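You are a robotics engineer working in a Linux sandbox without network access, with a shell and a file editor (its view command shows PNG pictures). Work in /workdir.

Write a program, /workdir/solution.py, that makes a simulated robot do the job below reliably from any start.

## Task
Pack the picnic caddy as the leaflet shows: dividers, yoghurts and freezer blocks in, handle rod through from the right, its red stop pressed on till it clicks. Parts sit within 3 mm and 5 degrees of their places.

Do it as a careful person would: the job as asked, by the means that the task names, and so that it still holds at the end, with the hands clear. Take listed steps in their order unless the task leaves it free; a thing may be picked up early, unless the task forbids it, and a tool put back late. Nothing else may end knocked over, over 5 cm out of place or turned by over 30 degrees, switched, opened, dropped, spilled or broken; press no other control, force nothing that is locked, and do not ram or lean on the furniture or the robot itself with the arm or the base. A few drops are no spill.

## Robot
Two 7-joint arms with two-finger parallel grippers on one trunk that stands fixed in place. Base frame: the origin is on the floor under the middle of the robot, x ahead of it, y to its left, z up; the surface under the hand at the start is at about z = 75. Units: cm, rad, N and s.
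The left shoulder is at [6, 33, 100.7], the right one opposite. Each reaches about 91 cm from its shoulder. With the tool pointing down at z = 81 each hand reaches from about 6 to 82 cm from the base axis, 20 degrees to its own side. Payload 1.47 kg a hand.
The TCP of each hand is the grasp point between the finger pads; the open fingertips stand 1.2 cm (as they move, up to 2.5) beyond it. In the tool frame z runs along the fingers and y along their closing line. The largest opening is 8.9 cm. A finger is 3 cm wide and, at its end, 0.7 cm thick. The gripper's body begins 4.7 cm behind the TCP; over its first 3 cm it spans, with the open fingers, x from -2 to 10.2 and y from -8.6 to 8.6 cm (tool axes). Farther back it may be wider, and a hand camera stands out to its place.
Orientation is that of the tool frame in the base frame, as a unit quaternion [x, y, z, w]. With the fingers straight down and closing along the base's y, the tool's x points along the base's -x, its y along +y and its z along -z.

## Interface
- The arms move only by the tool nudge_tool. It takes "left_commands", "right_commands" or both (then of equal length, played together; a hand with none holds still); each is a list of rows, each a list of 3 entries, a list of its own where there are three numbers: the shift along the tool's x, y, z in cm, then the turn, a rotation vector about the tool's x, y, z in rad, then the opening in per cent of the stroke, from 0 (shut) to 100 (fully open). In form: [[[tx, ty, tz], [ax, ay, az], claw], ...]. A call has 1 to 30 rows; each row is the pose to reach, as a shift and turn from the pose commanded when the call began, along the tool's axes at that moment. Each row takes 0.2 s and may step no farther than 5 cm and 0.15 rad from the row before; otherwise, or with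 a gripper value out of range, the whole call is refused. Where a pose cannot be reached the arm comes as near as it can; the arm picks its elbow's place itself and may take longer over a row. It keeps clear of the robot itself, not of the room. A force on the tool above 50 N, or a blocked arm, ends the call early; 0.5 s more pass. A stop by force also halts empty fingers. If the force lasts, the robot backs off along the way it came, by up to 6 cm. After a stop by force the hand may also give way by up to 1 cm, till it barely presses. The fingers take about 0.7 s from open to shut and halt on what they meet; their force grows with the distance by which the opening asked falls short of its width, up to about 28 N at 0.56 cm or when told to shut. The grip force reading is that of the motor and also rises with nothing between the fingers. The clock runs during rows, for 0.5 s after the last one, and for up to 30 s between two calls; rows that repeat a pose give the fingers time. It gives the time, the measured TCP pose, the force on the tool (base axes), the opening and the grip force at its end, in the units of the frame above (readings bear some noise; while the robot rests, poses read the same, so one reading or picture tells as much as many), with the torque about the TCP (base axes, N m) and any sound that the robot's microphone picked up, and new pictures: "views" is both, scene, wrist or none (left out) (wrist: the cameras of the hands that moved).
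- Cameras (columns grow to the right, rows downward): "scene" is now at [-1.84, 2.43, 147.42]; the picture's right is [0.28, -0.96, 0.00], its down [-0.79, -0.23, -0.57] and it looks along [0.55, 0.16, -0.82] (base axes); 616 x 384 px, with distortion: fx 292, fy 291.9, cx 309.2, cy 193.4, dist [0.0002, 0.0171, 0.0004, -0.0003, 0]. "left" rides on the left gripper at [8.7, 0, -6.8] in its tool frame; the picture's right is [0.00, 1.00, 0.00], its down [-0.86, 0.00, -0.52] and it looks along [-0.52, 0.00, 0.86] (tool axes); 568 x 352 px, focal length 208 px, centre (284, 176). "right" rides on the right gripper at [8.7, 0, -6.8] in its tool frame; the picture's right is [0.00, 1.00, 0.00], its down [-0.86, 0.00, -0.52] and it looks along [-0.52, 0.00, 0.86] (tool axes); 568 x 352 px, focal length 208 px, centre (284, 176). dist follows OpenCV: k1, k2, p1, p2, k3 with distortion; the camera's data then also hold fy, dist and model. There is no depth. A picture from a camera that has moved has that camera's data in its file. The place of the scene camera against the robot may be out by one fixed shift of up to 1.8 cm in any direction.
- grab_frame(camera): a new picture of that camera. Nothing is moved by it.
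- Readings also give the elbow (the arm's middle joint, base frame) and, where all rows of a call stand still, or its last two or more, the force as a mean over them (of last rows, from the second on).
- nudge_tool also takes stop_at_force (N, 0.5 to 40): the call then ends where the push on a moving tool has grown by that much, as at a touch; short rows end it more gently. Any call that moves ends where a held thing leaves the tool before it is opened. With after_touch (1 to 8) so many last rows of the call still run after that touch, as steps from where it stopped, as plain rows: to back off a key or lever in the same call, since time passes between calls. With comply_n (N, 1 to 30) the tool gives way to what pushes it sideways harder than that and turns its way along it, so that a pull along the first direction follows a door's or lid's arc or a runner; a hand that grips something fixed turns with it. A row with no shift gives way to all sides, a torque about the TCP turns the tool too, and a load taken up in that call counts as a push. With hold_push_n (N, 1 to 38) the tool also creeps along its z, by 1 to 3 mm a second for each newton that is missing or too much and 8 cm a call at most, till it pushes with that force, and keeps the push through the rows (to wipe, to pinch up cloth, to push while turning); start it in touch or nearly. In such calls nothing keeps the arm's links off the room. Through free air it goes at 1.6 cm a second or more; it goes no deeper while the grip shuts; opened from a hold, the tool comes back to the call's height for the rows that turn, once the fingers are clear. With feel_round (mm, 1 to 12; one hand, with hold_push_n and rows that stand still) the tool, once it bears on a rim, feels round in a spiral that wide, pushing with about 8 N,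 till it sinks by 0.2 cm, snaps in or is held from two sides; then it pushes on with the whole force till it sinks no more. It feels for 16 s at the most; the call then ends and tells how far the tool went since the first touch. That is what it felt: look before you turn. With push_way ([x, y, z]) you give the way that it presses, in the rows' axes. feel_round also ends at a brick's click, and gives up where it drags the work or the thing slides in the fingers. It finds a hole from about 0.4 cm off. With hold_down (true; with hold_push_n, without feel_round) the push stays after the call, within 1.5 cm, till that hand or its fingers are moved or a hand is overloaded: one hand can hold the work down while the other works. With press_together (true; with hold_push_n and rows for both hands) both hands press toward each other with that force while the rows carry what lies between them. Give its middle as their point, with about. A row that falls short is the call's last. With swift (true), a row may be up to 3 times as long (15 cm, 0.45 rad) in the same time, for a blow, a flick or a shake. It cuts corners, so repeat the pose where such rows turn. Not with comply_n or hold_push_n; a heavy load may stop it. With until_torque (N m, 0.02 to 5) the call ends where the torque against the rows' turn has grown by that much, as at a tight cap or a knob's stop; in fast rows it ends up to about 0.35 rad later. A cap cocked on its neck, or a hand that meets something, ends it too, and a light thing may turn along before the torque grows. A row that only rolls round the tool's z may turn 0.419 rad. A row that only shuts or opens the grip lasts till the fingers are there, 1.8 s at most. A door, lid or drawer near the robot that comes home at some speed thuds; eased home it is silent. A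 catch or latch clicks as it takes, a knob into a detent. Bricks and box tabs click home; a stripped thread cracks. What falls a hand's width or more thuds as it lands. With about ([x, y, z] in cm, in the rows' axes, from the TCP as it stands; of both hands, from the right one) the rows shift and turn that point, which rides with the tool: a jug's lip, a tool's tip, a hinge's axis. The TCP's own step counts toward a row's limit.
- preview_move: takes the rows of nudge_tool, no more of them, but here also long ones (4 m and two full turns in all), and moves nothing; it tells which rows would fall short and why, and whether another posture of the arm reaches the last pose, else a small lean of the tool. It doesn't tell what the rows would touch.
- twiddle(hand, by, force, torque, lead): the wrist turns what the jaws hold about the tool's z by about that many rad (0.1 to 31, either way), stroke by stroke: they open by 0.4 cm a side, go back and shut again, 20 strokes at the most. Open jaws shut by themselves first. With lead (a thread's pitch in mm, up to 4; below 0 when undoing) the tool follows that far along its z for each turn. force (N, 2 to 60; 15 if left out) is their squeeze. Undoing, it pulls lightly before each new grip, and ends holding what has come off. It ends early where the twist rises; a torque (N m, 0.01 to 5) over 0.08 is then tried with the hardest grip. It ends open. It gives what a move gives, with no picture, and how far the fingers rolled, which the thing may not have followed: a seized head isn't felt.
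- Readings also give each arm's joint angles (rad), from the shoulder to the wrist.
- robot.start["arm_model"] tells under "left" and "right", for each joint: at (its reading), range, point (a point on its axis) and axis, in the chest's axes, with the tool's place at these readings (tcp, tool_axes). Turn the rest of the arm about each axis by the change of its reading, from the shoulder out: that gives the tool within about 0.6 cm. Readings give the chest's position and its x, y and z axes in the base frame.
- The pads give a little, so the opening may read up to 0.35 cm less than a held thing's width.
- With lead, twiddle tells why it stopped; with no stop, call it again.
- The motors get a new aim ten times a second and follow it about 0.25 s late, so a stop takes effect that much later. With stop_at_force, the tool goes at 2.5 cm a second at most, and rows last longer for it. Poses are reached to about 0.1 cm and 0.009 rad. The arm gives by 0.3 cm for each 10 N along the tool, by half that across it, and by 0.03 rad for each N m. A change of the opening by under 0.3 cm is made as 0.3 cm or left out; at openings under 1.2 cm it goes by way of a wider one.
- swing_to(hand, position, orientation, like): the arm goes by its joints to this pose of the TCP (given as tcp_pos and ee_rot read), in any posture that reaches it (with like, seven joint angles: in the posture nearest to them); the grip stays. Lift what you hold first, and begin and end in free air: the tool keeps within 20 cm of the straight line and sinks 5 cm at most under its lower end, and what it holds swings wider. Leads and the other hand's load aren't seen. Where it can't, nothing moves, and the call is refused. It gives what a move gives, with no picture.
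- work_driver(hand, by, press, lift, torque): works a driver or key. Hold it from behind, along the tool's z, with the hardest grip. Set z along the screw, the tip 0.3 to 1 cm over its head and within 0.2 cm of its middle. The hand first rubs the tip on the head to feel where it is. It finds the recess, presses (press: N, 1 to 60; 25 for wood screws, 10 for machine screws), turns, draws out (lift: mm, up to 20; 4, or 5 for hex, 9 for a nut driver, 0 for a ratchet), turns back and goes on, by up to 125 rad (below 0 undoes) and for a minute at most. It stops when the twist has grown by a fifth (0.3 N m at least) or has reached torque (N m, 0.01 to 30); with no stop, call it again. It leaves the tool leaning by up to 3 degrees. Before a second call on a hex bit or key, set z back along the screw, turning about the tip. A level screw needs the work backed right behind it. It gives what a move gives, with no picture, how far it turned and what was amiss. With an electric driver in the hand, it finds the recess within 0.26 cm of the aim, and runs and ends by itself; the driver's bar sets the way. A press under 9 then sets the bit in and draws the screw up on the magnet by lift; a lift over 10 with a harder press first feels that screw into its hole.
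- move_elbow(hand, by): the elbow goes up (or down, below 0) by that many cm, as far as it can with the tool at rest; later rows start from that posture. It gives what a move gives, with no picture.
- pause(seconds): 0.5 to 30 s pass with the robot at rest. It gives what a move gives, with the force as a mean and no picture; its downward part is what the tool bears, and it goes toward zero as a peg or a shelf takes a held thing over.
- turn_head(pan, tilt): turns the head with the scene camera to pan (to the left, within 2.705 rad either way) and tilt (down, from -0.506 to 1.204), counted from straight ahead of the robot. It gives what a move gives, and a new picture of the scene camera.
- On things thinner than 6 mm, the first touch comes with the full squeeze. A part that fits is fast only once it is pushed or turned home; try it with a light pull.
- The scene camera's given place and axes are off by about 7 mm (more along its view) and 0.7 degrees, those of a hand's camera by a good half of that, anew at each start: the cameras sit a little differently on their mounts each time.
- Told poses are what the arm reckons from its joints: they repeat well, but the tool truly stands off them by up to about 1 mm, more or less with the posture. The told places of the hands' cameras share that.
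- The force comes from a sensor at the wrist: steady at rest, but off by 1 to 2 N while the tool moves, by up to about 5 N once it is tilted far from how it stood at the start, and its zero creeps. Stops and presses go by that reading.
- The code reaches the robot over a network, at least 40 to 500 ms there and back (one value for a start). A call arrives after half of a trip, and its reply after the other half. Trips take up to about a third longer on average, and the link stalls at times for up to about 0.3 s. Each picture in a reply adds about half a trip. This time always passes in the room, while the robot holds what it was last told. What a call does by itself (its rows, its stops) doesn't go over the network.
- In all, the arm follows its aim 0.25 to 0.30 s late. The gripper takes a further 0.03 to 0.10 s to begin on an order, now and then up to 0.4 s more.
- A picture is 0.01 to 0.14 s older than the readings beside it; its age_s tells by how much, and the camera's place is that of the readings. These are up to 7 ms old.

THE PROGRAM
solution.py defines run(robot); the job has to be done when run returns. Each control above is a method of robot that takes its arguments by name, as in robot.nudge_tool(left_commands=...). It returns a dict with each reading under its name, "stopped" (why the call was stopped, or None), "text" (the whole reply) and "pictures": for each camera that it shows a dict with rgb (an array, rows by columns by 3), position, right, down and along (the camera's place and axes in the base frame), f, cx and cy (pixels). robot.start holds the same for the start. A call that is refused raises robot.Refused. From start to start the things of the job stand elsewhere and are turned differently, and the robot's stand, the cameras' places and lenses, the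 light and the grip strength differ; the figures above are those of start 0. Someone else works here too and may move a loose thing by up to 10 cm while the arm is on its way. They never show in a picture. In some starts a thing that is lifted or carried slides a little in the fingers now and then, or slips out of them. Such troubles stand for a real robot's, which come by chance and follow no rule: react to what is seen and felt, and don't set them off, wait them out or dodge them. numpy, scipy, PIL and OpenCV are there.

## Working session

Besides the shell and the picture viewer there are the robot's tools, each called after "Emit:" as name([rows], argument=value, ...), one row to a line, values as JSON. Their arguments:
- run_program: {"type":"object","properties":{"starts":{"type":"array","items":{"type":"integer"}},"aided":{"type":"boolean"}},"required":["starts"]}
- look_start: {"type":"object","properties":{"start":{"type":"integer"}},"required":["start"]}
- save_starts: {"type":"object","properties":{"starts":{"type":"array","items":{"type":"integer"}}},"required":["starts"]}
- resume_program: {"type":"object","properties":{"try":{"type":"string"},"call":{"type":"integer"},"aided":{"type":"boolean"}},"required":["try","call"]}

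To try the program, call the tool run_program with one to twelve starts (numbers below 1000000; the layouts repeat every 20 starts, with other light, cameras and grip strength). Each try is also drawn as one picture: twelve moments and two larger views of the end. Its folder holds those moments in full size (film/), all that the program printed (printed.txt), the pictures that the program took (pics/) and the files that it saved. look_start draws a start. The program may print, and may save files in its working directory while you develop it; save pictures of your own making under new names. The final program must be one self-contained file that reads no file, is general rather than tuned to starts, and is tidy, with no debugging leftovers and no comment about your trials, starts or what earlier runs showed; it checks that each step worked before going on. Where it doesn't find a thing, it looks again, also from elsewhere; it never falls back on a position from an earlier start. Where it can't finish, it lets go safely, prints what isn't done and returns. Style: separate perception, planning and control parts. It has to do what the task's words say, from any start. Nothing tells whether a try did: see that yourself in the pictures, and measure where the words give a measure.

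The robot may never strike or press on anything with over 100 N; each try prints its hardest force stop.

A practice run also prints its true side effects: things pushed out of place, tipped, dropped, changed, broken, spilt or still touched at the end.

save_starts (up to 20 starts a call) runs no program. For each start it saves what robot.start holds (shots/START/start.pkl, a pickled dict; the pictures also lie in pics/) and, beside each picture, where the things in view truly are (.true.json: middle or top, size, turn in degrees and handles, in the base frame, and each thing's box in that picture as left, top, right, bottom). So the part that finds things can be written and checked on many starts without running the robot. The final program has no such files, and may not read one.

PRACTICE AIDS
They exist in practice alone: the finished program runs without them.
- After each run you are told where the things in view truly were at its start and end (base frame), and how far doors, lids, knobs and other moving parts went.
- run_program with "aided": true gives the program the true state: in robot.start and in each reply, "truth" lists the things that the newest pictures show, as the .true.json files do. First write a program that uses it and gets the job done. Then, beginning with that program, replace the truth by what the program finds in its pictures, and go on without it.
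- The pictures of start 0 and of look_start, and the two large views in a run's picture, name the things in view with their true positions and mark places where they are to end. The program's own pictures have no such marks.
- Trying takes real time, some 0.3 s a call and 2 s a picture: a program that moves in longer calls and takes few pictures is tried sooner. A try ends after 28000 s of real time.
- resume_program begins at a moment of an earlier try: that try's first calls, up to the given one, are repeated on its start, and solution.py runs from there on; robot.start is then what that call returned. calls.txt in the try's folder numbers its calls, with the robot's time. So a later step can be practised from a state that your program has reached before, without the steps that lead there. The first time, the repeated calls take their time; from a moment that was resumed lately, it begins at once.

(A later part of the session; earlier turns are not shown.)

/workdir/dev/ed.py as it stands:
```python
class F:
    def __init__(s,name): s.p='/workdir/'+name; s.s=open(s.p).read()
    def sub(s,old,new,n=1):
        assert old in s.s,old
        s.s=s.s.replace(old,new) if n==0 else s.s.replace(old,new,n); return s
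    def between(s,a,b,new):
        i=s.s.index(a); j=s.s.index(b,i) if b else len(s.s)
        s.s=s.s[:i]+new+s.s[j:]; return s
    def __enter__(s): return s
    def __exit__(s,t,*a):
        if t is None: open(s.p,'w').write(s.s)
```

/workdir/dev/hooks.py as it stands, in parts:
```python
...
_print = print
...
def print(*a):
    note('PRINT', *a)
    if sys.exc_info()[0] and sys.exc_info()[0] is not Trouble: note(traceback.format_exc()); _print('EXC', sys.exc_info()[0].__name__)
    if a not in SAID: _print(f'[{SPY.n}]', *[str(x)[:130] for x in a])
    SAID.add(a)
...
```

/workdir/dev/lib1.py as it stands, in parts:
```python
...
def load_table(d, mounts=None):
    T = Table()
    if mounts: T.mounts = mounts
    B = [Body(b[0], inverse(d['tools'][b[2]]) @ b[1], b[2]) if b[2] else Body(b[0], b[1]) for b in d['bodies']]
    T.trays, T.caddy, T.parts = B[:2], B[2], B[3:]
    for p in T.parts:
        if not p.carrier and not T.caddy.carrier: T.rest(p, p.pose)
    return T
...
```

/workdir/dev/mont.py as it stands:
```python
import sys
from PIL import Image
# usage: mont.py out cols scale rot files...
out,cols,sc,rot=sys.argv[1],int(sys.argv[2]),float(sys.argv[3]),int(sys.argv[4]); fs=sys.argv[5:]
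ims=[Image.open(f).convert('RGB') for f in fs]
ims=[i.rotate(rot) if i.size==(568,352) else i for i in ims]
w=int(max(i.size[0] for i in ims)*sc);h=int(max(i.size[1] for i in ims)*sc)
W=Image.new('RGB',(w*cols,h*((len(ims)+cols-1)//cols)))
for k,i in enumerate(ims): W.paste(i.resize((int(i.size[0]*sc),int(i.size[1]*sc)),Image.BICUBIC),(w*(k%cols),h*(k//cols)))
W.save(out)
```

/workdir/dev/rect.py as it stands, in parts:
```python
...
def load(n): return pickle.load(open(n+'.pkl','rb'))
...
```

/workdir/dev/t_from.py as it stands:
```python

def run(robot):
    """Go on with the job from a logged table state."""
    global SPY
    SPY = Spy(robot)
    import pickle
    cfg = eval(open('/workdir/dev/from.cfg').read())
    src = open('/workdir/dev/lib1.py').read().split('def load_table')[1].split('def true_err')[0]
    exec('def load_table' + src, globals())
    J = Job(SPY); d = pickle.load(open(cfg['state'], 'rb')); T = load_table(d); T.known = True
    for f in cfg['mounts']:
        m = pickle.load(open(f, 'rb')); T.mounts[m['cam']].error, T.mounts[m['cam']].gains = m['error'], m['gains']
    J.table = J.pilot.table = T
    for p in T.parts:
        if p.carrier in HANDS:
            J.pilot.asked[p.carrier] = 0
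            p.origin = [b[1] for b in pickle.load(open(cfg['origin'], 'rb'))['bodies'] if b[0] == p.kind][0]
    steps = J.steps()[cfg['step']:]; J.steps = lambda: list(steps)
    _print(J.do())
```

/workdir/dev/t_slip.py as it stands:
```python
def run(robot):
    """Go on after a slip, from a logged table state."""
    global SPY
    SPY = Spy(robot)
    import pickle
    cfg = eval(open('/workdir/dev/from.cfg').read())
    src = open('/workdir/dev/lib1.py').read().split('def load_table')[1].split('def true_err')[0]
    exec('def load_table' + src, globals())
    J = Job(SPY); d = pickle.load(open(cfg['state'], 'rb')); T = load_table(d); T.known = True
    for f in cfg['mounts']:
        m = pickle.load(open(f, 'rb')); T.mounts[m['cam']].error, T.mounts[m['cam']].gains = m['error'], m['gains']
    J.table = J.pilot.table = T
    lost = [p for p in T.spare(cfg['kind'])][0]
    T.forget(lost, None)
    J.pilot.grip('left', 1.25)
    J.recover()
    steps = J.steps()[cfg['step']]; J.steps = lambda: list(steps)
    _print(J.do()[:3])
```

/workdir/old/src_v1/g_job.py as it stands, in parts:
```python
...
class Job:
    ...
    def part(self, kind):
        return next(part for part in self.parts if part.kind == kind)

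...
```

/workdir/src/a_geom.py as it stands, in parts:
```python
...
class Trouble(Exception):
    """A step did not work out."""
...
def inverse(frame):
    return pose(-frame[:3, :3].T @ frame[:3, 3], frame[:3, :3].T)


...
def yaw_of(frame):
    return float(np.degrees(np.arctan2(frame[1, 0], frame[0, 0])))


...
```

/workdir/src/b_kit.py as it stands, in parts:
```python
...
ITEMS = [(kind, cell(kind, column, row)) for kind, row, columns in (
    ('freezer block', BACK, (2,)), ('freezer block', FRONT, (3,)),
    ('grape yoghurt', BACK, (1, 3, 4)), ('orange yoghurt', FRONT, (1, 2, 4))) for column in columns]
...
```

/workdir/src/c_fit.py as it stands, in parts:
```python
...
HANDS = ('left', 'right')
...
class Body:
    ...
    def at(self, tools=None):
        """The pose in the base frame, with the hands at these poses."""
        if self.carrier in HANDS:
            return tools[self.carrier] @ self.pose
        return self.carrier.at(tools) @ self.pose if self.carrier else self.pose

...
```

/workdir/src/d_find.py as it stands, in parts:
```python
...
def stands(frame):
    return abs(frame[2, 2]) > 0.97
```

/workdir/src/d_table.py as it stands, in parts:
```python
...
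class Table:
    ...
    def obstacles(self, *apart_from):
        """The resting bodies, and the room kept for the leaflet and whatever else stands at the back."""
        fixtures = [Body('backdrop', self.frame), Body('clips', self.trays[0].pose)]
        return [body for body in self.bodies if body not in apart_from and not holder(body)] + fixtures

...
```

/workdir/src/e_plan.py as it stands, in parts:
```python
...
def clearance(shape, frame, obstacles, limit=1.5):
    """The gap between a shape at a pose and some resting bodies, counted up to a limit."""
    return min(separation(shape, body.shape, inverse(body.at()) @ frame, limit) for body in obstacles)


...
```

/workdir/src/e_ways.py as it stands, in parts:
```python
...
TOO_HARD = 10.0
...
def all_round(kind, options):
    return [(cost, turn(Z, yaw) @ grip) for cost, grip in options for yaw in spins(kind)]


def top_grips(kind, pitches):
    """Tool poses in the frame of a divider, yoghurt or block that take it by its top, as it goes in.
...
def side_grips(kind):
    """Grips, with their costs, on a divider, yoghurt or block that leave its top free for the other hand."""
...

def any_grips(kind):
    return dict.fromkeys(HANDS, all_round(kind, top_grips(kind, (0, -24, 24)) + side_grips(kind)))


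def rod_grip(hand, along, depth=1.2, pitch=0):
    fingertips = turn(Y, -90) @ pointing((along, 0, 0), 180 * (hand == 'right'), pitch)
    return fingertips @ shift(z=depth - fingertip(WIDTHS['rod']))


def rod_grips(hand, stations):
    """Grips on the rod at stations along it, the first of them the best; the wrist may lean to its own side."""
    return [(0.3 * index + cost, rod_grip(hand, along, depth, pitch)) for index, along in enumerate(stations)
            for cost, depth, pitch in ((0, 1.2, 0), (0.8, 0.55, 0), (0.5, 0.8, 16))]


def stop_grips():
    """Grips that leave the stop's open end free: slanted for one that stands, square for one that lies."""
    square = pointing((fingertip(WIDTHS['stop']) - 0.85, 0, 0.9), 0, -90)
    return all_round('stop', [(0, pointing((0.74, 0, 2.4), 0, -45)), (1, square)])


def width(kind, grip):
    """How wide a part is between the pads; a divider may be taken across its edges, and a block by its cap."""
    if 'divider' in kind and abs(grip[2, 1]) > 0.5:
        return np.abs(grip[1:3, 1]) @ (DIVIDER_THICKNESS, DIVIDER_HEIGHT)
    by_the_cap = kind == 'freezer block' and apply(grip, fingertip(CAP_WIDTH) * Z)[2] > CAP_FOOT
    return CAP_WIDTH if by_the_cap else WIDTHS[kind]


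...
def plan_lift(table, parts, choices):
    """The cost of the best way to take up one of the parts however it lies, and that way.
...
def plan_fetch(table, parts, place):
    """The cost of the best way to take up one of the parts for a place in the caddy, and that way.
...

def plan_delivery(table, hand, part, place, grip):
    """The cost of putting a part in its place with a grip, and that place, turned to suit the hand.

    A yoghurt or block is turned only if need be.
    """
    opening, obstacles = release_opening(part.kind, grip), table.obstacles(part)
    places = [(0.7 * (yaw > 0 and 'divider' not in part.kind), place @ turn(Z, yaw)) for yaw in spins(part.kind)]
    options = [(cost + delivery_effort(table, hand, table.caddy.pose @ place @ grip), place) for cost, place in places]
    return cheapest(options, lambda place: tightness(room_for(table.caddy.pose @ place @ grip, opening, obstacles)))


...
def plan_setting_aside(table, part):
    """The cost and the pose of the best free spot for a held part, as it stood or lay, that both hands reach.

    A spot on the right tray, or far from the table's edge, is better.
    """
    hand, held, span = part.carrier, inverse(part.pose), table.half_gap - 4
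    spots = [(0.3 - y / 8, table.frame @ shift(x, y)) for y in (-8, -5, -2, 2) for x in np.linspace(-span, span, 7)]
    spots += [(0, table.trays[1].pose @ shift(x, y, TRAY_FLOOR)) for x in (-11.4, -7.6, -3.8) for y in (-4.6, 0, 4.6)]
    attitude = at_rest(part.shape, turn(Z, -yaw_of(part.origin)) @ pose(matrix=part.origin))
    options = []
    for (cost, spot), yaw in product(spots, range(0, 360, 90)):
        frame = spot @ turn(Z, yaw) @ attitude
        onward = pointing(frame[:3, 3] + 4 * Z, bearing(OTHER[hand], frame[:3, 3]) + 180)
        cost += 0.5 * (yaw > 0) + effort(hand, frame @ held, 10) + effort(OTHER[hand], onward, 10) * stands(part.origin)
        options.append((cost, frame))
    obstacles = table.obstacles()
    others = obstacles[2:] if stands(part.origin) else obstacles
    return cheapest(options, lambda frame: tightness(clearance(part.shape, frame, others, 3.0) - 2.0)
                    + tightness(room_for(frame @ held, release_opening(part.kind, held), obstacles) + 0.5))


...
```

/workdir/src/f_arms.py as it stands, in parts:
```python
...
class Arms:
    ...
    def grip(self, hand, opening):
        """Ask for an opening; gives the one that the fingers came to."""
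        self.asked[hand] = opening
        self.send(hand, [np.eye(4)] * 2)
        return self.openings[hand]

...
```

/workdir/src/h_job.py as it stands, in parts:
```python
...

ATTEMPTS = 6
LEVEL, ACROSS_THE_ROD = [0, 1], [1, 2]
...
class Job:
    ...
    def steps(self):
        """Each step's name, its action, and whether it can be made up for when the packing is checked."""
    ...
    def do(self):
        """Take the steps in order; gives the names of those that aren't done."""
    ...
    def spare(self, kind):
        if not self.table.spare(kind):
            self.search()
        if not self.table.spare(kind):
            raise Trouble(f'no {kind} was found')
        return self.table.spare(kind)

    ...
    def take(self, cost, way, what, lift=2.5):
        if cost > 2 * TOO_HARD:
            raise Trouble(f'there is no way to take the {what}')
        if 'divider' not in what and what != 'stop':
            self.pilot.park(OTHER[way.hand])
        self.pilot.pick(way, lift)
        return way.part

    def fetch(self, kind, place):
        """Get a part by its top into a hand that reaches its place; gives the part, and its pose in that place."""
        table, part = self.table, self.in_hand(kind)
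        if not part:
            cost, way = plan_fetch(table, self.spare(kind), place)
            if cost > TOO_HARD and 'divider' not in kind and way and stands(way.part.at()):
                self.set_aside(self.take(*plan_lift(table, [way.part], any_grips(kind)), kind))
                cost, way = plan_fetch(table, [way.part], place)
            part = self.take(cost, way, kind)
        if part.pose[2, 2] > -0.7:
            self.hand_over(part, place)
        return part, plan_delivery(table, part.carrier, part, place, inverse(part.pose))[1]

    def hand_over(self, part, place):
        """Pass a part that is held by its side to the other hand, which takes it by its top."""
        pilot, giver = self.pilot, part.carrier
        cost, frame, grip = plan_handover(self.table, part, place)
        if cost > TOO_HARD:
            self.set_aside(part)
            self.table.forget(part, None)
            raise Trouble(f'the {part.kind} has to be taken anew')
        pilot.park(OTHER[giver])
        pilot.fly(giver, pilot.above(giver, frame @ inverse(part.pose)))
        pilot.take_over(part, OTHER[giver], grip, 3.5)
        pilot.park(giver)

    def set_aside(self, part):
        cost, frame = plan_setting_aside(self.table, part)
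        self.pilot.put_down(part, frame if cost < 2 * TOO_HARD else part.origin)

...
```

Emit:
run_program(starts=[2001,2002,2005,2009], aided=true)

```text
start 2001: the program ran to its end; ended at 493 s after 206 calls; force stops 0; side effects: none; picture: runs/046_start2001/film.png
truly, at the start (base frame, cm): wooden picnic caddy middle [46.4, 20.5, 82.8], turned -86.0 degrees; short divider middle [42.6, 57.2, 77.8], turned -90.0 degrees; short divider middle [42.5, 42.4, 77.8], turned -90.0 degrees; short divider middle [37.6, 57.2, 77.8], turned -90.0 degrees; long divider middle [47.3, 49.7, 77.8], turned -90.0 degrees; handle rod middle [32.1, 49.9, 77.0], turned -75.0 degrees; sealed grape yoghurt middle [42.9, 0.2, 80.3], turned -90.0 degrees; sealed grape yoghurt middle [42.9, -7.4, 80.3], turned -90.0 degrees; sealed grape yoghurt middle [42.9, -15.0, 80.3], turned -90.0 degrees; blue freezer block middle [42.8, -22.6, 80.2], turned -90.0 degrees; sealed orange yoghurt middle [33.7, 0.3, 80.3], turned -90.0 degrees; sealed orange yoghurt middle [33.7, -7.3, 80.3], turned -90.0 degrees; sealed orange yoghurt middle [33.7, -14.9, 80.3], turned -90.0 degrees; blue freezer block middle [33.6, -22.5, 80.2], turned -90.0 degrees; red end stop middle [37.1, 42.4, 76.3], turned -90.0 degrees; right caddy tray middle [38.3, -11.1, 75.6], turned -90.0 degrees
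truly, at the end (base frame, cm): wooden picnic caddy middle [46.4, 20.6, 82.8], turned -86.0 degrees; short divider middle [46.3, 53.9, 77.1], turned -89.0 degrees; short divider middle [45.9, 26.3, 78.1], turned -176.0 degrees; short divider middle [46.4, 20.6, 78.1], turned -176.0 degrees; long divider middle [48.5, 50.2, 77.8], turned -89.0 degrees; handle rod middle [33.2, 50.0, 77.0], turned -72.0 degrees; sealed grape yoghurt middle [42.9, 0.2, 80.3], turned -90.0 degrees; sealed grape yoghurt middle [42.9, -7.4, 80.3], turned -90.0 degrees; sealed grape yoghurt middle [42.9, -15.0, 80.3], turned -90.0 degrees; blue freezer block middle [42.8, -22.6, 80.2], turned -90.0 degrees; sealed orange yoghurt middle [33.7, 0.3, 80.3], turned -90.0 degrees; sealed orange yoghurt middle [33.7, -7.3, 80.3], turned -90.0 degrees; sealed orange yoghurt middle [33.7, -14.9, 80.3], turned -90.0 degrees; blue freezer block middle [33.6, -22.5, 80.2], turned -90.0 degrees; red end stop middle [38.2, 42.7, 76.3], turned -90.0 degrees; left caddy tray middle [40.4, 50.1, 75.9], turned -89.0 degrees
[38] put in the short divider: the short divider slipped out of the left hand
[154] put in the short divider: the fingers met something on their way to the short divider
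[177] put in the short divider: the short divider is not between the fingers
[190] put in the short divider: there is no way to take the short divider
[206] Not done: put in the short divider; put in the long divider
calls 206 clock 493

start 2002: the program ran to its end; ended at 797 s after 385 calls; force stops 0; side effects: none; picture: runs/046_start2002/film.png
truly, at the start (base frame, cm): wooden picnic caddy middle [60.6, 9.9, 82.8], turned -88.0 degrees; short divider middle [56.7, 48.9, 77.8], turned -93.0 degrees; short divider middle [56.0, 34.1, 77.8], turned -93.0 degrees; short divider middle [51.7, 49.1, 77.8], turned -93.0 degrees; long divider middle [61.1, 41.2, 77.8], turned -93.0 degrees; handle rod middle [45.9, 42.0, 77.0], turned -77.0 degrees; sealed grape yoghurt middle [57.7, -11.0, 80.3], turned -87.0 degrees; sealed grape yoghurt middle [58.1, -18.5, 80.3], turned -87.0 degrees; sealed grape yoghurt middle [58.4, -26.1, 80.3], turned -87.0 degrees; blue freezer block middle [58.8, -33.7, 80.2], turned -87.0 degrees; sealed orange yoghurt middle [48.5, -11.4, 80.3], turned -87.0 degrees; sealed orange yoghurt middle [48.9, -19.0, 80.3], turned -87.0 degrees; sealed orange yoghurt middle [49.2, -26.6, 80.3], turned -87.0 degrees; blue freezer block middle [49.6, -34.2, 80.2], turned -87.0 degrees; red end stop middle [50.6, 34.3, 76.3], turned -93.0 degrees; right caddy tray middle [53.6, -22.6, 75.6], turned -87.0 degrees
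truly, at the end (base frame, cm): wooden picnic caddy middle [60.6, 10.2, 82.8], turned -88.0 degrees; short divider middle [60.4, 15.9, 78.1], turned 2.0 degrees; short divider middle [60.6, 10.2, 78.1], turned 2.0 degrees; short divider middle [60.8, 4.5, 78.1], turned -178.0 degrees; long divider middle [60.7, 10.2, 78.1], turned 92.0 degrees; handle rod middle [46.1, 42.0, 77.0], turned -117.0 degrees; sealed grape yoghurt middle [57.7, -11.0, 80.3], turned -87.0 degrees; sealed grape yoghurt middle [58.1, -18.5, 80.3], turned -87.0 degrees; sealed grape yoghurt middle [58.4, -26.1, 80.3], turned -87.0 degrees; blue freezer block middle [58.8, -33.7, 80.2], turned -87.0 degrees; sealed orange yoghurt middle [48.5, -11.4, 80.3], turned -87.0 degrees; sealed orange yoghurt middle [48.9, -19.0, 80.3], turned -87.0 degrees; sealed orange yoghurt middle [49.2, -26.6, 80.3], turned -87.0 degrees; blue freezer block middle [49.6, -34.2, 80.2], turned -87.0 degrees; red end stop middle [50.6, 33.6, 76.3], turned -88.0 degrees; left caddy tray middle [53.3, 41.6, 75.9], turned -93.0 degrees
[38] put in the short divider: the short divider slipped out of the left hand
[218] put in the short divider: the fingers met something on their way to the short divider
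[320] put in the long divider: the long divider slipped out of the left hand
[385] Not done: seat the freezer block; seat the freezer block; seat the grape yoghurt; seat the grape yoghurt; seat the grape yoghurt; 
calls 385 clock 796

start 2005: the program ran to its end; ended at 633 s after 259 calls; force stops 0; side effects: none; picture: runs/046_start2005/film.png
truly, at the start (base frame, cm): wooden picnic caddy middle [49.0, 0.0, 82.8], turned -95.0 degrees; short divider middle [41.8, 38.0, 77.8], turned -90.0 degrees; short divider middle [41.8, 23.2, 77.8], turned -90.0 degrees; short divider middle [36.8, 38.0, 77.8], turned -90.0 degrees; long divider middle [46.6, 30.6, 77.8], turned -90.0 degrees; handle rod middle [31.4, 30.6, 77.0], turned -74.0 degrees; sealed grape yoghurt middle [42.4, -18.9, 80.3], turned -88.0 degrees; sealed grape yoghurt middle [42.7, -26.5, 80.3], turned -88.0 degrees; sealed grape yoghurt middle [43.0, -34.1, 80.3], turned -88.0 degrees; blue freezer block middle [43.3, -41.7, 80.2], turned -88.0 degrees; sealed orange yoghurt middle [33.2, -19.2, 80.3], turned -88.0 degrees; sealed orange yoghurt middle [33.5, -26.8, 80.3], turned -88.0 degrees; sealed orange yoghurt middle [33.8, -34.4, 80.3], turned -88.0 degrees; blue freezer block middle [34.1, -42.0, 80.2], turned -88.0 degrees; red end stop middle [36.4, 23.2, 76.3], turned -90.0 degrees; right caddy tray middle [38.3, -30.5, 75.6], turned -88.0 degrees
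truly, at the end (base frame, cm): wooden picnic caddy middle [49.0, 0.0, 82.8], turned -95.0 degrees; short divider middle [49.5, 5.7, 78.1], turned -5.0 degrees; short divider middle [38.2, 23.4, 75.6], turned -88.0 degrees; short divider middle [49.1, 0.1, 78.1], turned -5.0 degrees; long divider middle [46.6, 30.6, 77.8], turned -90.0 degrees; handle rod middle [31.4, 30.6, 77.0], turned -87.0 degrees; sealed grape yoghurt middle [42.4, -18.9, 80.3], turned -88.0 degrees; sealed grape yoghurt middle [42.7, -26.5, 80.3], turned -88.0 degrees; sealed grape yoghurt middle [43.0, -34.1, 80.3], turned -88.0 degrees; blue freezer block middle [43.3, -41.7, 80.2], turned -88.0 degrees; sealed orange yoghurt middle [33.2, -19.2, 80.3], turned -88.0 degrees; sealed orange yoghurt middle [33.5, -26.8, 80.3], turned -88.0 degrees; sealed orange yoghurt middle [33.8, -34.4, 80.3], turned -88.0 degrees; blue freezer block middle [34.1, -42.0, 80.2], turned -88.0 degrees; red end stop middle [34.6, 22.6, 76.3], turned -85.0 degrees; right caddy tray middle [38.3, -30.5, 75.6], turned -88.0 degrees
[38] put in the short divider: the short divider slipped out of the left hand
[147] put in the short divider: the fingers met something on their way to the short divider
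[259] Not done: put in the short divider; put in the long divider
calls 259 clock 633

start 2009: the program ran to its end; ended at 697 s after 315 calls; force stops 0; side effects: none; picture: runs/046_start2009/film.png
truly, at the start (base frame, cm): wooden picnic caddy middle [53.8, 19.8, 82.8], turned -85.0 degrees; short divider middle [46.7, 57.2, 77.8], turned -89.0 degrees; short divider middle [47.0, 42.4, 77.8], turned -89.0 degrees; short divider middle [41.7, 57.1, 77.8], turned -89.0 degrees; long divider middle [51.6, 49.9, 77.8], turned -89.0 degrees; handle rod middle [36.4, 49.6, 77.0], turned -73.0 degrees; sealed grape yoghurt middle [48.9, 0.9, 80.3], turned -91.0 degrees; sealed grape yoghurt middle [48.8, -6.7, 80.3], turned -91.0 degrees; sealed grape yoghurt middle [48.8, -14.3, 80.3], turned -91.0 degrees; blue freezer block middle [48.7, -21.9, 80.2], turned -91.0 degrees; sealed orange yoghurt middle [39.7, 1.0, 80.3], turned -91.0 degrees; sealed orange yoghurt middle [39.6, -6.6, 80.3], turned -91.0 degrees; sealed orange yoghurt middle [39.6, -14.2, 80.3], turned -91.0 degrees; blue freezer block middle [39.5, -21.8, 80.2], turned -91.0 degrees; red end stop middle [41.6, 42.3, 76.3], turned -89.0 degrees; right caddy tray middle [44.2, -10.5, 75.6], turned -91.0 degrees
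truly, at the end (base frame, cm): wooden picnic caddy middle [53.9, 19.7, 82.8], turned -86.0 degrees; short divider middle [53.5, 25.3, 78.1], turned 4.0 degrees; short divider middle [53.9, 19.7, 78.1], turned 4.0 degrees; short divider middle [54.4, 14.0, 78.1], turned -176.0 degrees; long divider middle [54.0, 19.6, 78.1], turned -86.0 degrees; handle rod middle [36.4, 49.6, 77.0], turned -106.0 degrees; sealed grape yoghurt middle [48.9, 0.9, 80.3], turned -91.0 degrees; sealed grape yoghurt middle [48.8, -6.7, 80.3], turned -91.0 degrees; sealed grape yoghurt middle [48.8, -14.3, 80.3], turned -91.0 degrees; blue freezer block middle [48.7, -21.9, 80.2], turned -91.0 degrees; sealed orange yoghurt middle [39.7, 1.0, 80.3], turned -91.0 degrees; sealed orange yoghurt middle [39.6, -6.6, 80.3], turned -91.0 degrees; sealed orange yoghurt middle [39.6, -14.2, 80.3], turned -91.0 degrees; blue freezer block middle [39.5, -21.8, 80.2], turned -91.0 degrees; red end stop middle [41.1, 42.3, 76.3], turned -88.0 degrees; left caddy tray middle [43.6, 49.8, 75.9], turned -89.0 degrees
[36] put in the short divider: the short divider slipped out of the left hand
[251] put in the long divider: the long divider slipped out of the left hand
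[315] Not done: seat the freezer block; seat the freezer block; seat the grape yoghurt; seat the grape yoghurt; seat the grape yoghurt; 
calls 315 clock 697
```

```bash
cd /workdir && for s in 2001 2005; do echo == $s; grep "DROP\|plan \|PRINT\|grip left\|handover\|feel left [47] True" runs/046_start$s/notes.txt | uniq | cut -c1-150 | sed 's/short divider/SD/g; s/put in the SD: //' | tail -22; done; for s in 2001 2005; do ls runs/046_start$s/o0*.jpg | xargs -n1 basename | tr -d 'o.jpg' | tail -42 | tr '\n' ' '; echo; done
```

```text
== 2001
88 192   grip left SD asked 0 got 0.47 26.7
89 193 DROP SD 7.1 10
94 200 PRINT the SD slipped out of the left hand
106 221   plan SD 8.48 left [34.49 52.25 76.95] tool z [-0.49  0.01 -0.87] grip [ 3.9  -1.74  0.  ] yaw 90 open 6.5 11.2s
113 254   grip left SD asked 0 got 4.79 28.3
114 255   handover 0.89 [-0.21 -0.69  0.69] [-0.31  0.    1.78] [ 0.21  0.   -0.98] 0.4s
147 323   plan SD 10.77 left [45.25 53.5  77.22] tool z [ 0.71 -0.   -0.71] grip [3.9  2.19 0.  ] yaw -90 open 5.8 7.5s
154 342   feel left 7 True short [-0.44  0.09  0.51] [0.3 0.4 2.4]
154 342 PRINT the fingers met something on their way to the SD
168 368   plan SD 11.28 left [45.51 53.68 77.12] tool z [ 0.7  -0.   -0.71] grip [-3.9   2.19  0.  ] yaw -90 open 5.4 6.2s
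177 400 PRINT the SD is not between the fingers
190 425   plan SD 25.37 left [46.31 53.88 77.3 ] tool z [ 0.07  0.01 -1.  ] grip [3.9  0.7  0.51] yaw -89 open 5.88 13.0s
190 425 PRINT there is no way to take the SD
193 425   plan SD 25.4 left [46.29 53.91 77.28] tool z [ 0.07  0.01 -1.  ] grip [3.9  0.7  0.51] yaw -89 open 5.88 8.2s
193 425 PRINT there is no way to take the SD
196 425   plan SD 25.44 left [46.28 53.93 77.25] tool z [ 0.07  0.01 -1.  ] grip [3.9  0.7  0.51] yaw -89 open 5.88 8.2s
196 425   plan SD 25.44 left [46.28 53.93 77.25] tool z [ 0.07  0.01 -1.  ] grip [3.9  0.7  0.51] yaw -89 open 5.88 8.3s
196 425 PRINT there is no way to take the SD
199 425   plan SD 28.7 left [46.28 53.93 77.24] tool z [ 0.07  0.01 -1.  ] grip [-3.9   0.33  0.24] yaw -89 open 5.88 8.9s
199 425   plan SD 28.7 left [46.28 53.93 77.24] tool z [ 0.07  0.01 -1.  ] grip [-3.9   0.33  0.24] yaw -89 open 5.88 9.0s
199 425 PRINT there is no way to take the SD
206 493 PRINT Not done: put in the SD; put in the long divider
== 2005
96 212 PRINT the SD slipped out of the left hand
108 231   plan SD 0.78 left [38.2  36.24 77.8 ] tool z [ 0. -0. -1.] grip [0.   0.   3.01] yaw 82 open 2.2 0.3s
117 254   grip left SD asked 0 got 0.47 25.1
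140 296   plan SD 13.27 left [38.16 23.39 75.79] tool z [ 0.04  0.   -1.  ] grip [ 3.9  -1.14  0.  ] yaw -88 open 6.5 9.8s
147 322   feel left 4 True short [ 0.01 -0.01  2.43] [-0.3  0.1 -0.4]
147 322 PRINT the fingers met something on their way to the SD
159 340   plan SD 13.25 left [38.14 23.39 75.82] tool z [ 0.04  0.01 -1.  ] grip [-3.9  -1.14  0.  ] yaw 92 open 6.5 12.8s
165 372   feel left 4 True short [-0.06 -0.06  2.45] [-1.   0.2  1.1]
165 372 PRINT the fingers met something on their way to the SD
177 393   plan SD 13.67 left [38.14 23.39 75.83] tool z [ 0.04  0.   -1.  ] grip [ 2.   -1.14  0.  ] yaw 92 open 6.5 9.5s
184 426   feel left 4 True short [-0.04 -0.03  2.81] [-0.4  0.2 -0.6]
184 426 PRINT the fingers met something on their way to the SD
196 445   plan SD 14.74 left [38.14 23.39 75.83] tool z [ 0.04  0.01 -1.  ] grip [-3.9  -1.14  0.  ] yaw 92 open 6.5 12.2s
203 481   feel left 4 True short [-0.06 -0.    2.41] [-0.5  0.2  0.5]
203 481 PRINT the fingers met something on their way to the SD
215 501   plan SD 14.78 left [38.14 23.39 75.83] tool z [ 0.04  0.   -1.  ] grip [ 3.9  -1.14  0.  ] yaw 92 open 6.5 9.7s
223 536   feel left 4 True short [ 0.01 -0.1   2.4 ] [-0.4  0.   0. ]
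223 536 PRINT the fingers met something on their way to the SD
235 556   plan SD 15.19 left [38.15 23.38 75.83] tool z [ 0.04  0.   -1.  ] grip [ 2.   -1.14  0.  ] yaw 92 open 6.5 9.3s
242 590   feel left 4 True short [-0.03 -0.    2.4 ] [0.6 0.4 0.5]
242 590 PRINT the fingers met something on their way to the SD
259 633 PRINT Not done: put in the SD; put in the long divider
0102 0104 0106 0110 0121 0122 0134 0135 0137 0138 0140 0141 0146 0147 0152 0157 0158 0159 0162 0164 0166 0168 0173 0179 0180 0181 0184 0186 0188 0190 0191 0192 0193 0194 0195 0196 0197 0198 0199 0200 0201 0202 
0157 0159 0163 0167 0168 0169 0171 0173 0175 0177 0182 0186 0187 0188 0190 0192 0194 0196 0201 0205 0206 0207 0209 0211 0213 0215 0221 0225 0226 0227 0229 0231 0233 0235 0240 0244 0245 0246 0248 0250 0252 0254 
```

```bash
cd /workdir && python dev/mont.py /tmp/a.png 2 0.55 0 runs/046_start2001/o0152.jpg runs/046_start2001/o0186.jpg runs/046_start2005/o0163.jpg runs/046_start2005/o0173.jpg
```

```text
(no output)
```

View /tmp/a.png

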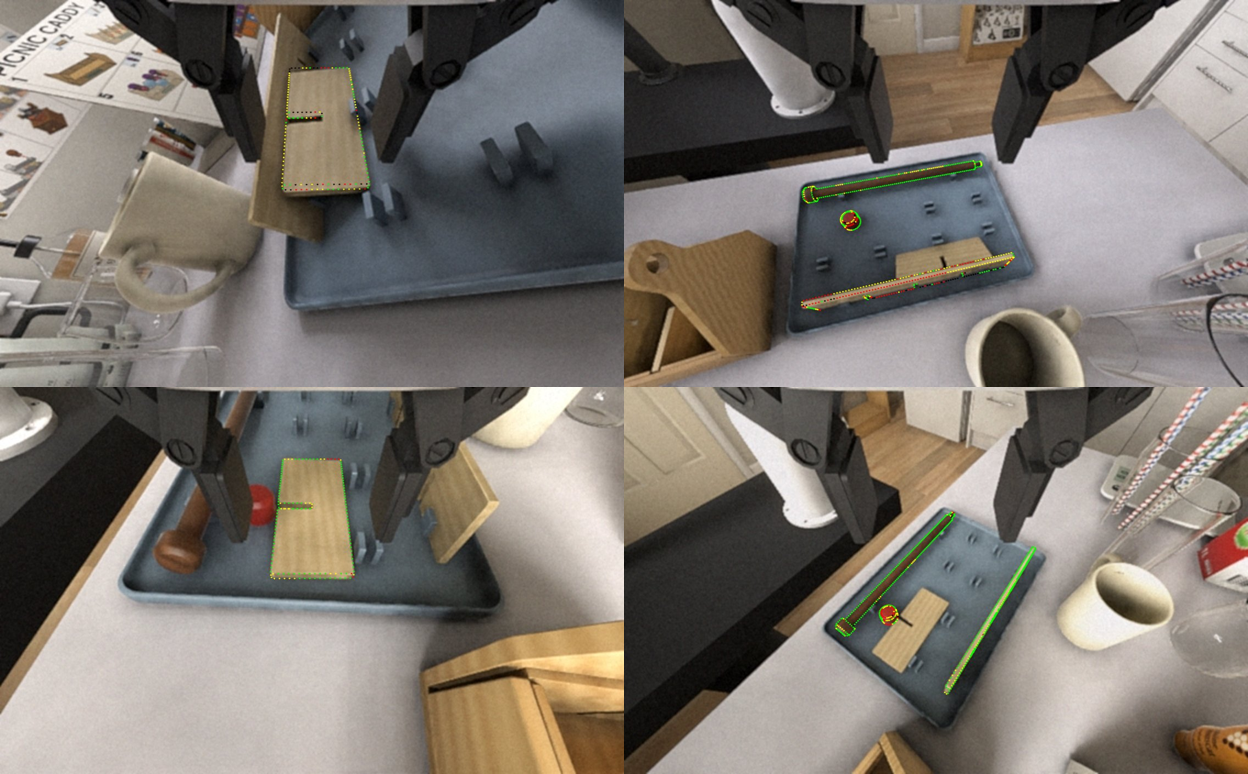

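```bash
cd /workdir && export OMP_NUM_THREADS=1 OPENBLAS_NUM_THREADS=1 && python - <<'EOF'
import sys; sys.path.insert(0, 'dev')
from ed import F
with F('src/e_ways.py') as f:
    f.sub('''def any_grips(kind):
    return dict.fromkeys(HANDS, all_round(kind, top_grips(kind, (0, -24, 24)) + side_grips(kind)))


''', '')
    f.sub('''def width(kind, grip):
''', '''def any_grips(kind):
    """For each hand, the grips that will do to lift a part."""
    if kind == 'rod':
        return {hand: rod_grips(hand, (0.5, -3, 4)) for hand in HANDS}
    grips = stop_grips() if kind == 'stop' else all_round(kind, top_grips(kind, (0, -24, 24)) + side_grips(kind))
    return dict.fromkeys(HANDS, grips)


def width(kind, grip):
''')
    f.sub('''def plan_delivery(table, hand, part, place, grip):
''', '''def plan_clearing(table, part):
    """The cost of the best way to lift one of a part's close neighbours, the nearest first, and that way."""
    plans = [(np.inf, None)]
    for other in table.parts:
        room = np.inf if other is part or other.carrier else clearance(part.shape, part.at(), [other], 2.5)
        if room < 2.5:
            cost, way = plan_lift(table, [other], any_grips(other.kind))
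            plans.append((cost + 2 * room, way))
    return min(plans, key=lambda plan: plan[0])


def plan_delivery(table, hand, part, place, grip):
''')
    f.sub("others = obstacles[2:] if stands(part.origin) else obstacles", "others = obstacles[2:] if part.kind in dict(ITEMS) and stands(part.origin) else obstacles")
with F('src/h_job.py') as f:
    f.sub("ATTEMPTS = 6", "ATTEMPTS = 8")
    f.sub('''                cost, way = plan_fetch(table, [way.part], place)
''', '''                cost, way = plan_fetch(table, [way.part], place)
            elif cost > TOO_HARD and way:
                self.make_room(way.part)
''')
    f.sub('''    def hand_over(self, part, place):
''', '''    def make_room(self, part):
        """Set aside a neighbour that keeps the fingers from a part, which may then settle differently."""
        cost, way = plan_clearing(self.table, part)
        if cost < TOO_HARD:
            part.doubts += 1
            self.set_aside(self.take(cost, way, way.part.kind))
            raise Trouble(f'the {way.part.kind} was in the way and has been set aside')

    def hand_over(self, part, place):
''')
with F('dev/t_from.py') as f:
    f.sub("steps = J.steps()[cfg['step']:]", "steps = J.steps()[cfg['step']]")
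    f.sub("_print(J.do())", "_print(J.do()[:2])")
    f.sub("cfg = eval(open('/workdir/dev/from.cfg').read())", "cfg = eval(open('/workdir/dev/from.cfg').read())\n    cfg = min(cfg, key=lambda c: np.linalg.norm(pickle.load(open(c['state'], 'rb'))['tools']['left'][:3, 3] - robot.start['left_tcp_pos']))")
EOF
cat > dev/k24.py <<'EOF'
exec(open('/workdir/dev/lib1.py').read())
for f in ('046_start2001/v0147', '046_start2005/v0140'):
    d = pickle.load(open(f'/workdir/runs/{f}.pkl', 'rb')); T = load_table(d); p = T.spare('short divider')[0]
    t0 = time.time(); c, w = plan_clearing(T, p); print(f, d['cam'], c, w.part.kind, w.hand, w.grip[:3, 3], time.time() - t0, 'caddy', (inverse(T.frame) @ T.caddy.pose)[:2, 3], T.half_gap)
    q = w.part; q.origin = q.pose; q.pose, q.carrier = inverse(w.grip), w.hand
    c, fr = plan_setting_aside(T, q); print('  aside', round(c, 2), (inverse(T.frame) @ fr)[:3, 3], yaw_of(inverse(T.frame) @ fr))
EOF
python dev/k24.py; for s in 2001 2005; do python - <<EOF
import pickle, glob
print([(f[-8:-4], pickle.load(open(f, 'rb'))['cam'][0]) for f in sorted(glob.glob('/workdir/runs/046_start$s/v01[0-4]*.pkl'))][-14:])
EOF
done
```

```text
046_start2001/v0147 right 4.464882614579992 long divider left [12.11 -0.    2.3 ] 0.8271784782409668 caddy [-1.37  7.57] 15.653645463683137
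  aside 6.93 [ 0.   -5.    2.42] 180.0
046_start2005/v0140 right 0.7114943000665792 stop right [-0.74  0.    2.4 ] 0.47078394889831543 caddy [-0.   10.66] 15.793020601412138
  aside 1.05 [-7.86 -2.    0.9 ] 89.99999999999999
[('0102', 'l'), ('0104', 'l'), ('0106', 'l'), ('0110', 'l'), ('0121', 'l'), ('0122', 'r'), ('0134', 'l'), ('0135', 'r'), ('0137', 'l'), ('0138', 'r'), ('0140', 'l'), ('0141', 'r'), ('0146', 'l'), ('0147', 'r')]
[('0108', 'l'), ('0114', 'l'), ('0124', 'l'), ('0125', 'r'), ('0127', 'l'), ('0128', 'r'), ('0130', 'l'), ('0131', 'r'), ('0133', 'l'), ('0134', 'r'), ('0139', 'l'), ('0140', 'r'), ('0145', 'l'), ('0149', 's')]
```

```bash
cd /workdir; ls; ls dev | head -80; wc -l src/*.py; cat dev/t_from.py; cat dev/from.cfg; cat dev/build.py
```

```text
__pycache__
dev
m0.png
m1.png
m2.png
old
pics
runs
shots
solution.py
src
start0
summ.py
allmock.sh
ba.py
build.py
c1.py
c10.py
c2.py
c3.py
c4.py
c5.py
c6.py
c7.py
c8.py
c9.py
camstats.pkl
cfg.py
drop.py
ed.py
err_src.py
feat.pkl
final_err.py
from.cfg
he_left14.npy
he_right14.npy
hooks.py
jumps.py
k1.py
k10.py
k11.py
k12.py
k13.py
k14.py
k15.py
k16.py
k17.py
k2.py
k20.py
k21.py
k22.py
k23.py
k24.py
k3.py
k4.py
k5.py
k6.py
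k7.py
k8.py
k9.py
lib0.py
lib1.py
m1.py
m10.py
m11.py
m12.py
m14.pkl
m2.py
m3.py
m4.py
m5.py
m6.py
m7.py
m8.py
m9.py
meas.py
measure.py
mock.py
mont.py
moved.py
p1.py
p2.py
p3.py
p4.py
place_err.py
prof.py
q1.py
r1.py
r2.py
r3.py
reach.py
reach2.py
rect.py
   212 src/a_geom.py
   154 src/b_kit.py
   348 src/c_fit.py
   245 src/d_find.py
   260 src/d_table.py
   213 src/e_plan.py
   332 src/e_ways.py
   123 src/f_arms.py
   216 src/g_pilot.py
   450 src/h_job.py
  2553 total

def run(robot):
    """Go on with the job from a logged table state."""
    global SPY
    SPY = Spy(robot)
    import pickle
    cfg = eval(open('/workdir/dev/from.cfg').read())
    cfg = min(cfg, key=lambda c: np.linalg.norm(pickle.load(open(c['state'], 'rb'))['tools']['left'][:3, 3] - robot.start['left_tcp_pos']))
    src = open('/workdir/dev/lib1.py').read().split('def load_table')[1].split('def true_err')[0]
    exec('def load_table' + src, globals())
    J = Job(SPY); d = pickle.load(open(cfg['state'], 'rb')); T = load_table(d); T.known = True
    for f in cfg['mounts']:
        m = pickle.load(open(f, 'rb')); T.mounts[m['cam']].error, T.mounts[m['cam']].gains = m['error'], m['gains']
    J.table = J.pilot.table = T
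    for p in T.parts:
        if p.carrier in HANDS:
            J.pilot.asked[p.carrier] = 0
            p.origin = [b[1] for b in pickle.load(open(cfg['origin'], 'rb'))['bodies'] if b[0] == p.kind][0]
    steps = J.steps()[cfg['step']]; J.steps = lambda: list(steps)
    _print(J.do()[:2])
dict(state='/workdir/runs/043_start1006/v0098.pkl', kind='short divider', mounts=['/workdir/runs/043_start1006/v00%d.pkl' % n for n in (41, 92, 93)], step=slice(4,5))
import sys,glob
parts=[open(f).read() for f in sorted(glob.glob('/workdir/src/*.py'))]
parts+=[open('/workdir/dev/'+f).read() for f in sys.argv[1:]]
s=''.join(parts); compile(s,'solution.py','exec'); open('/workdir/solution.py','w').write(s); print(len(s.splitlines()),'lines')
```

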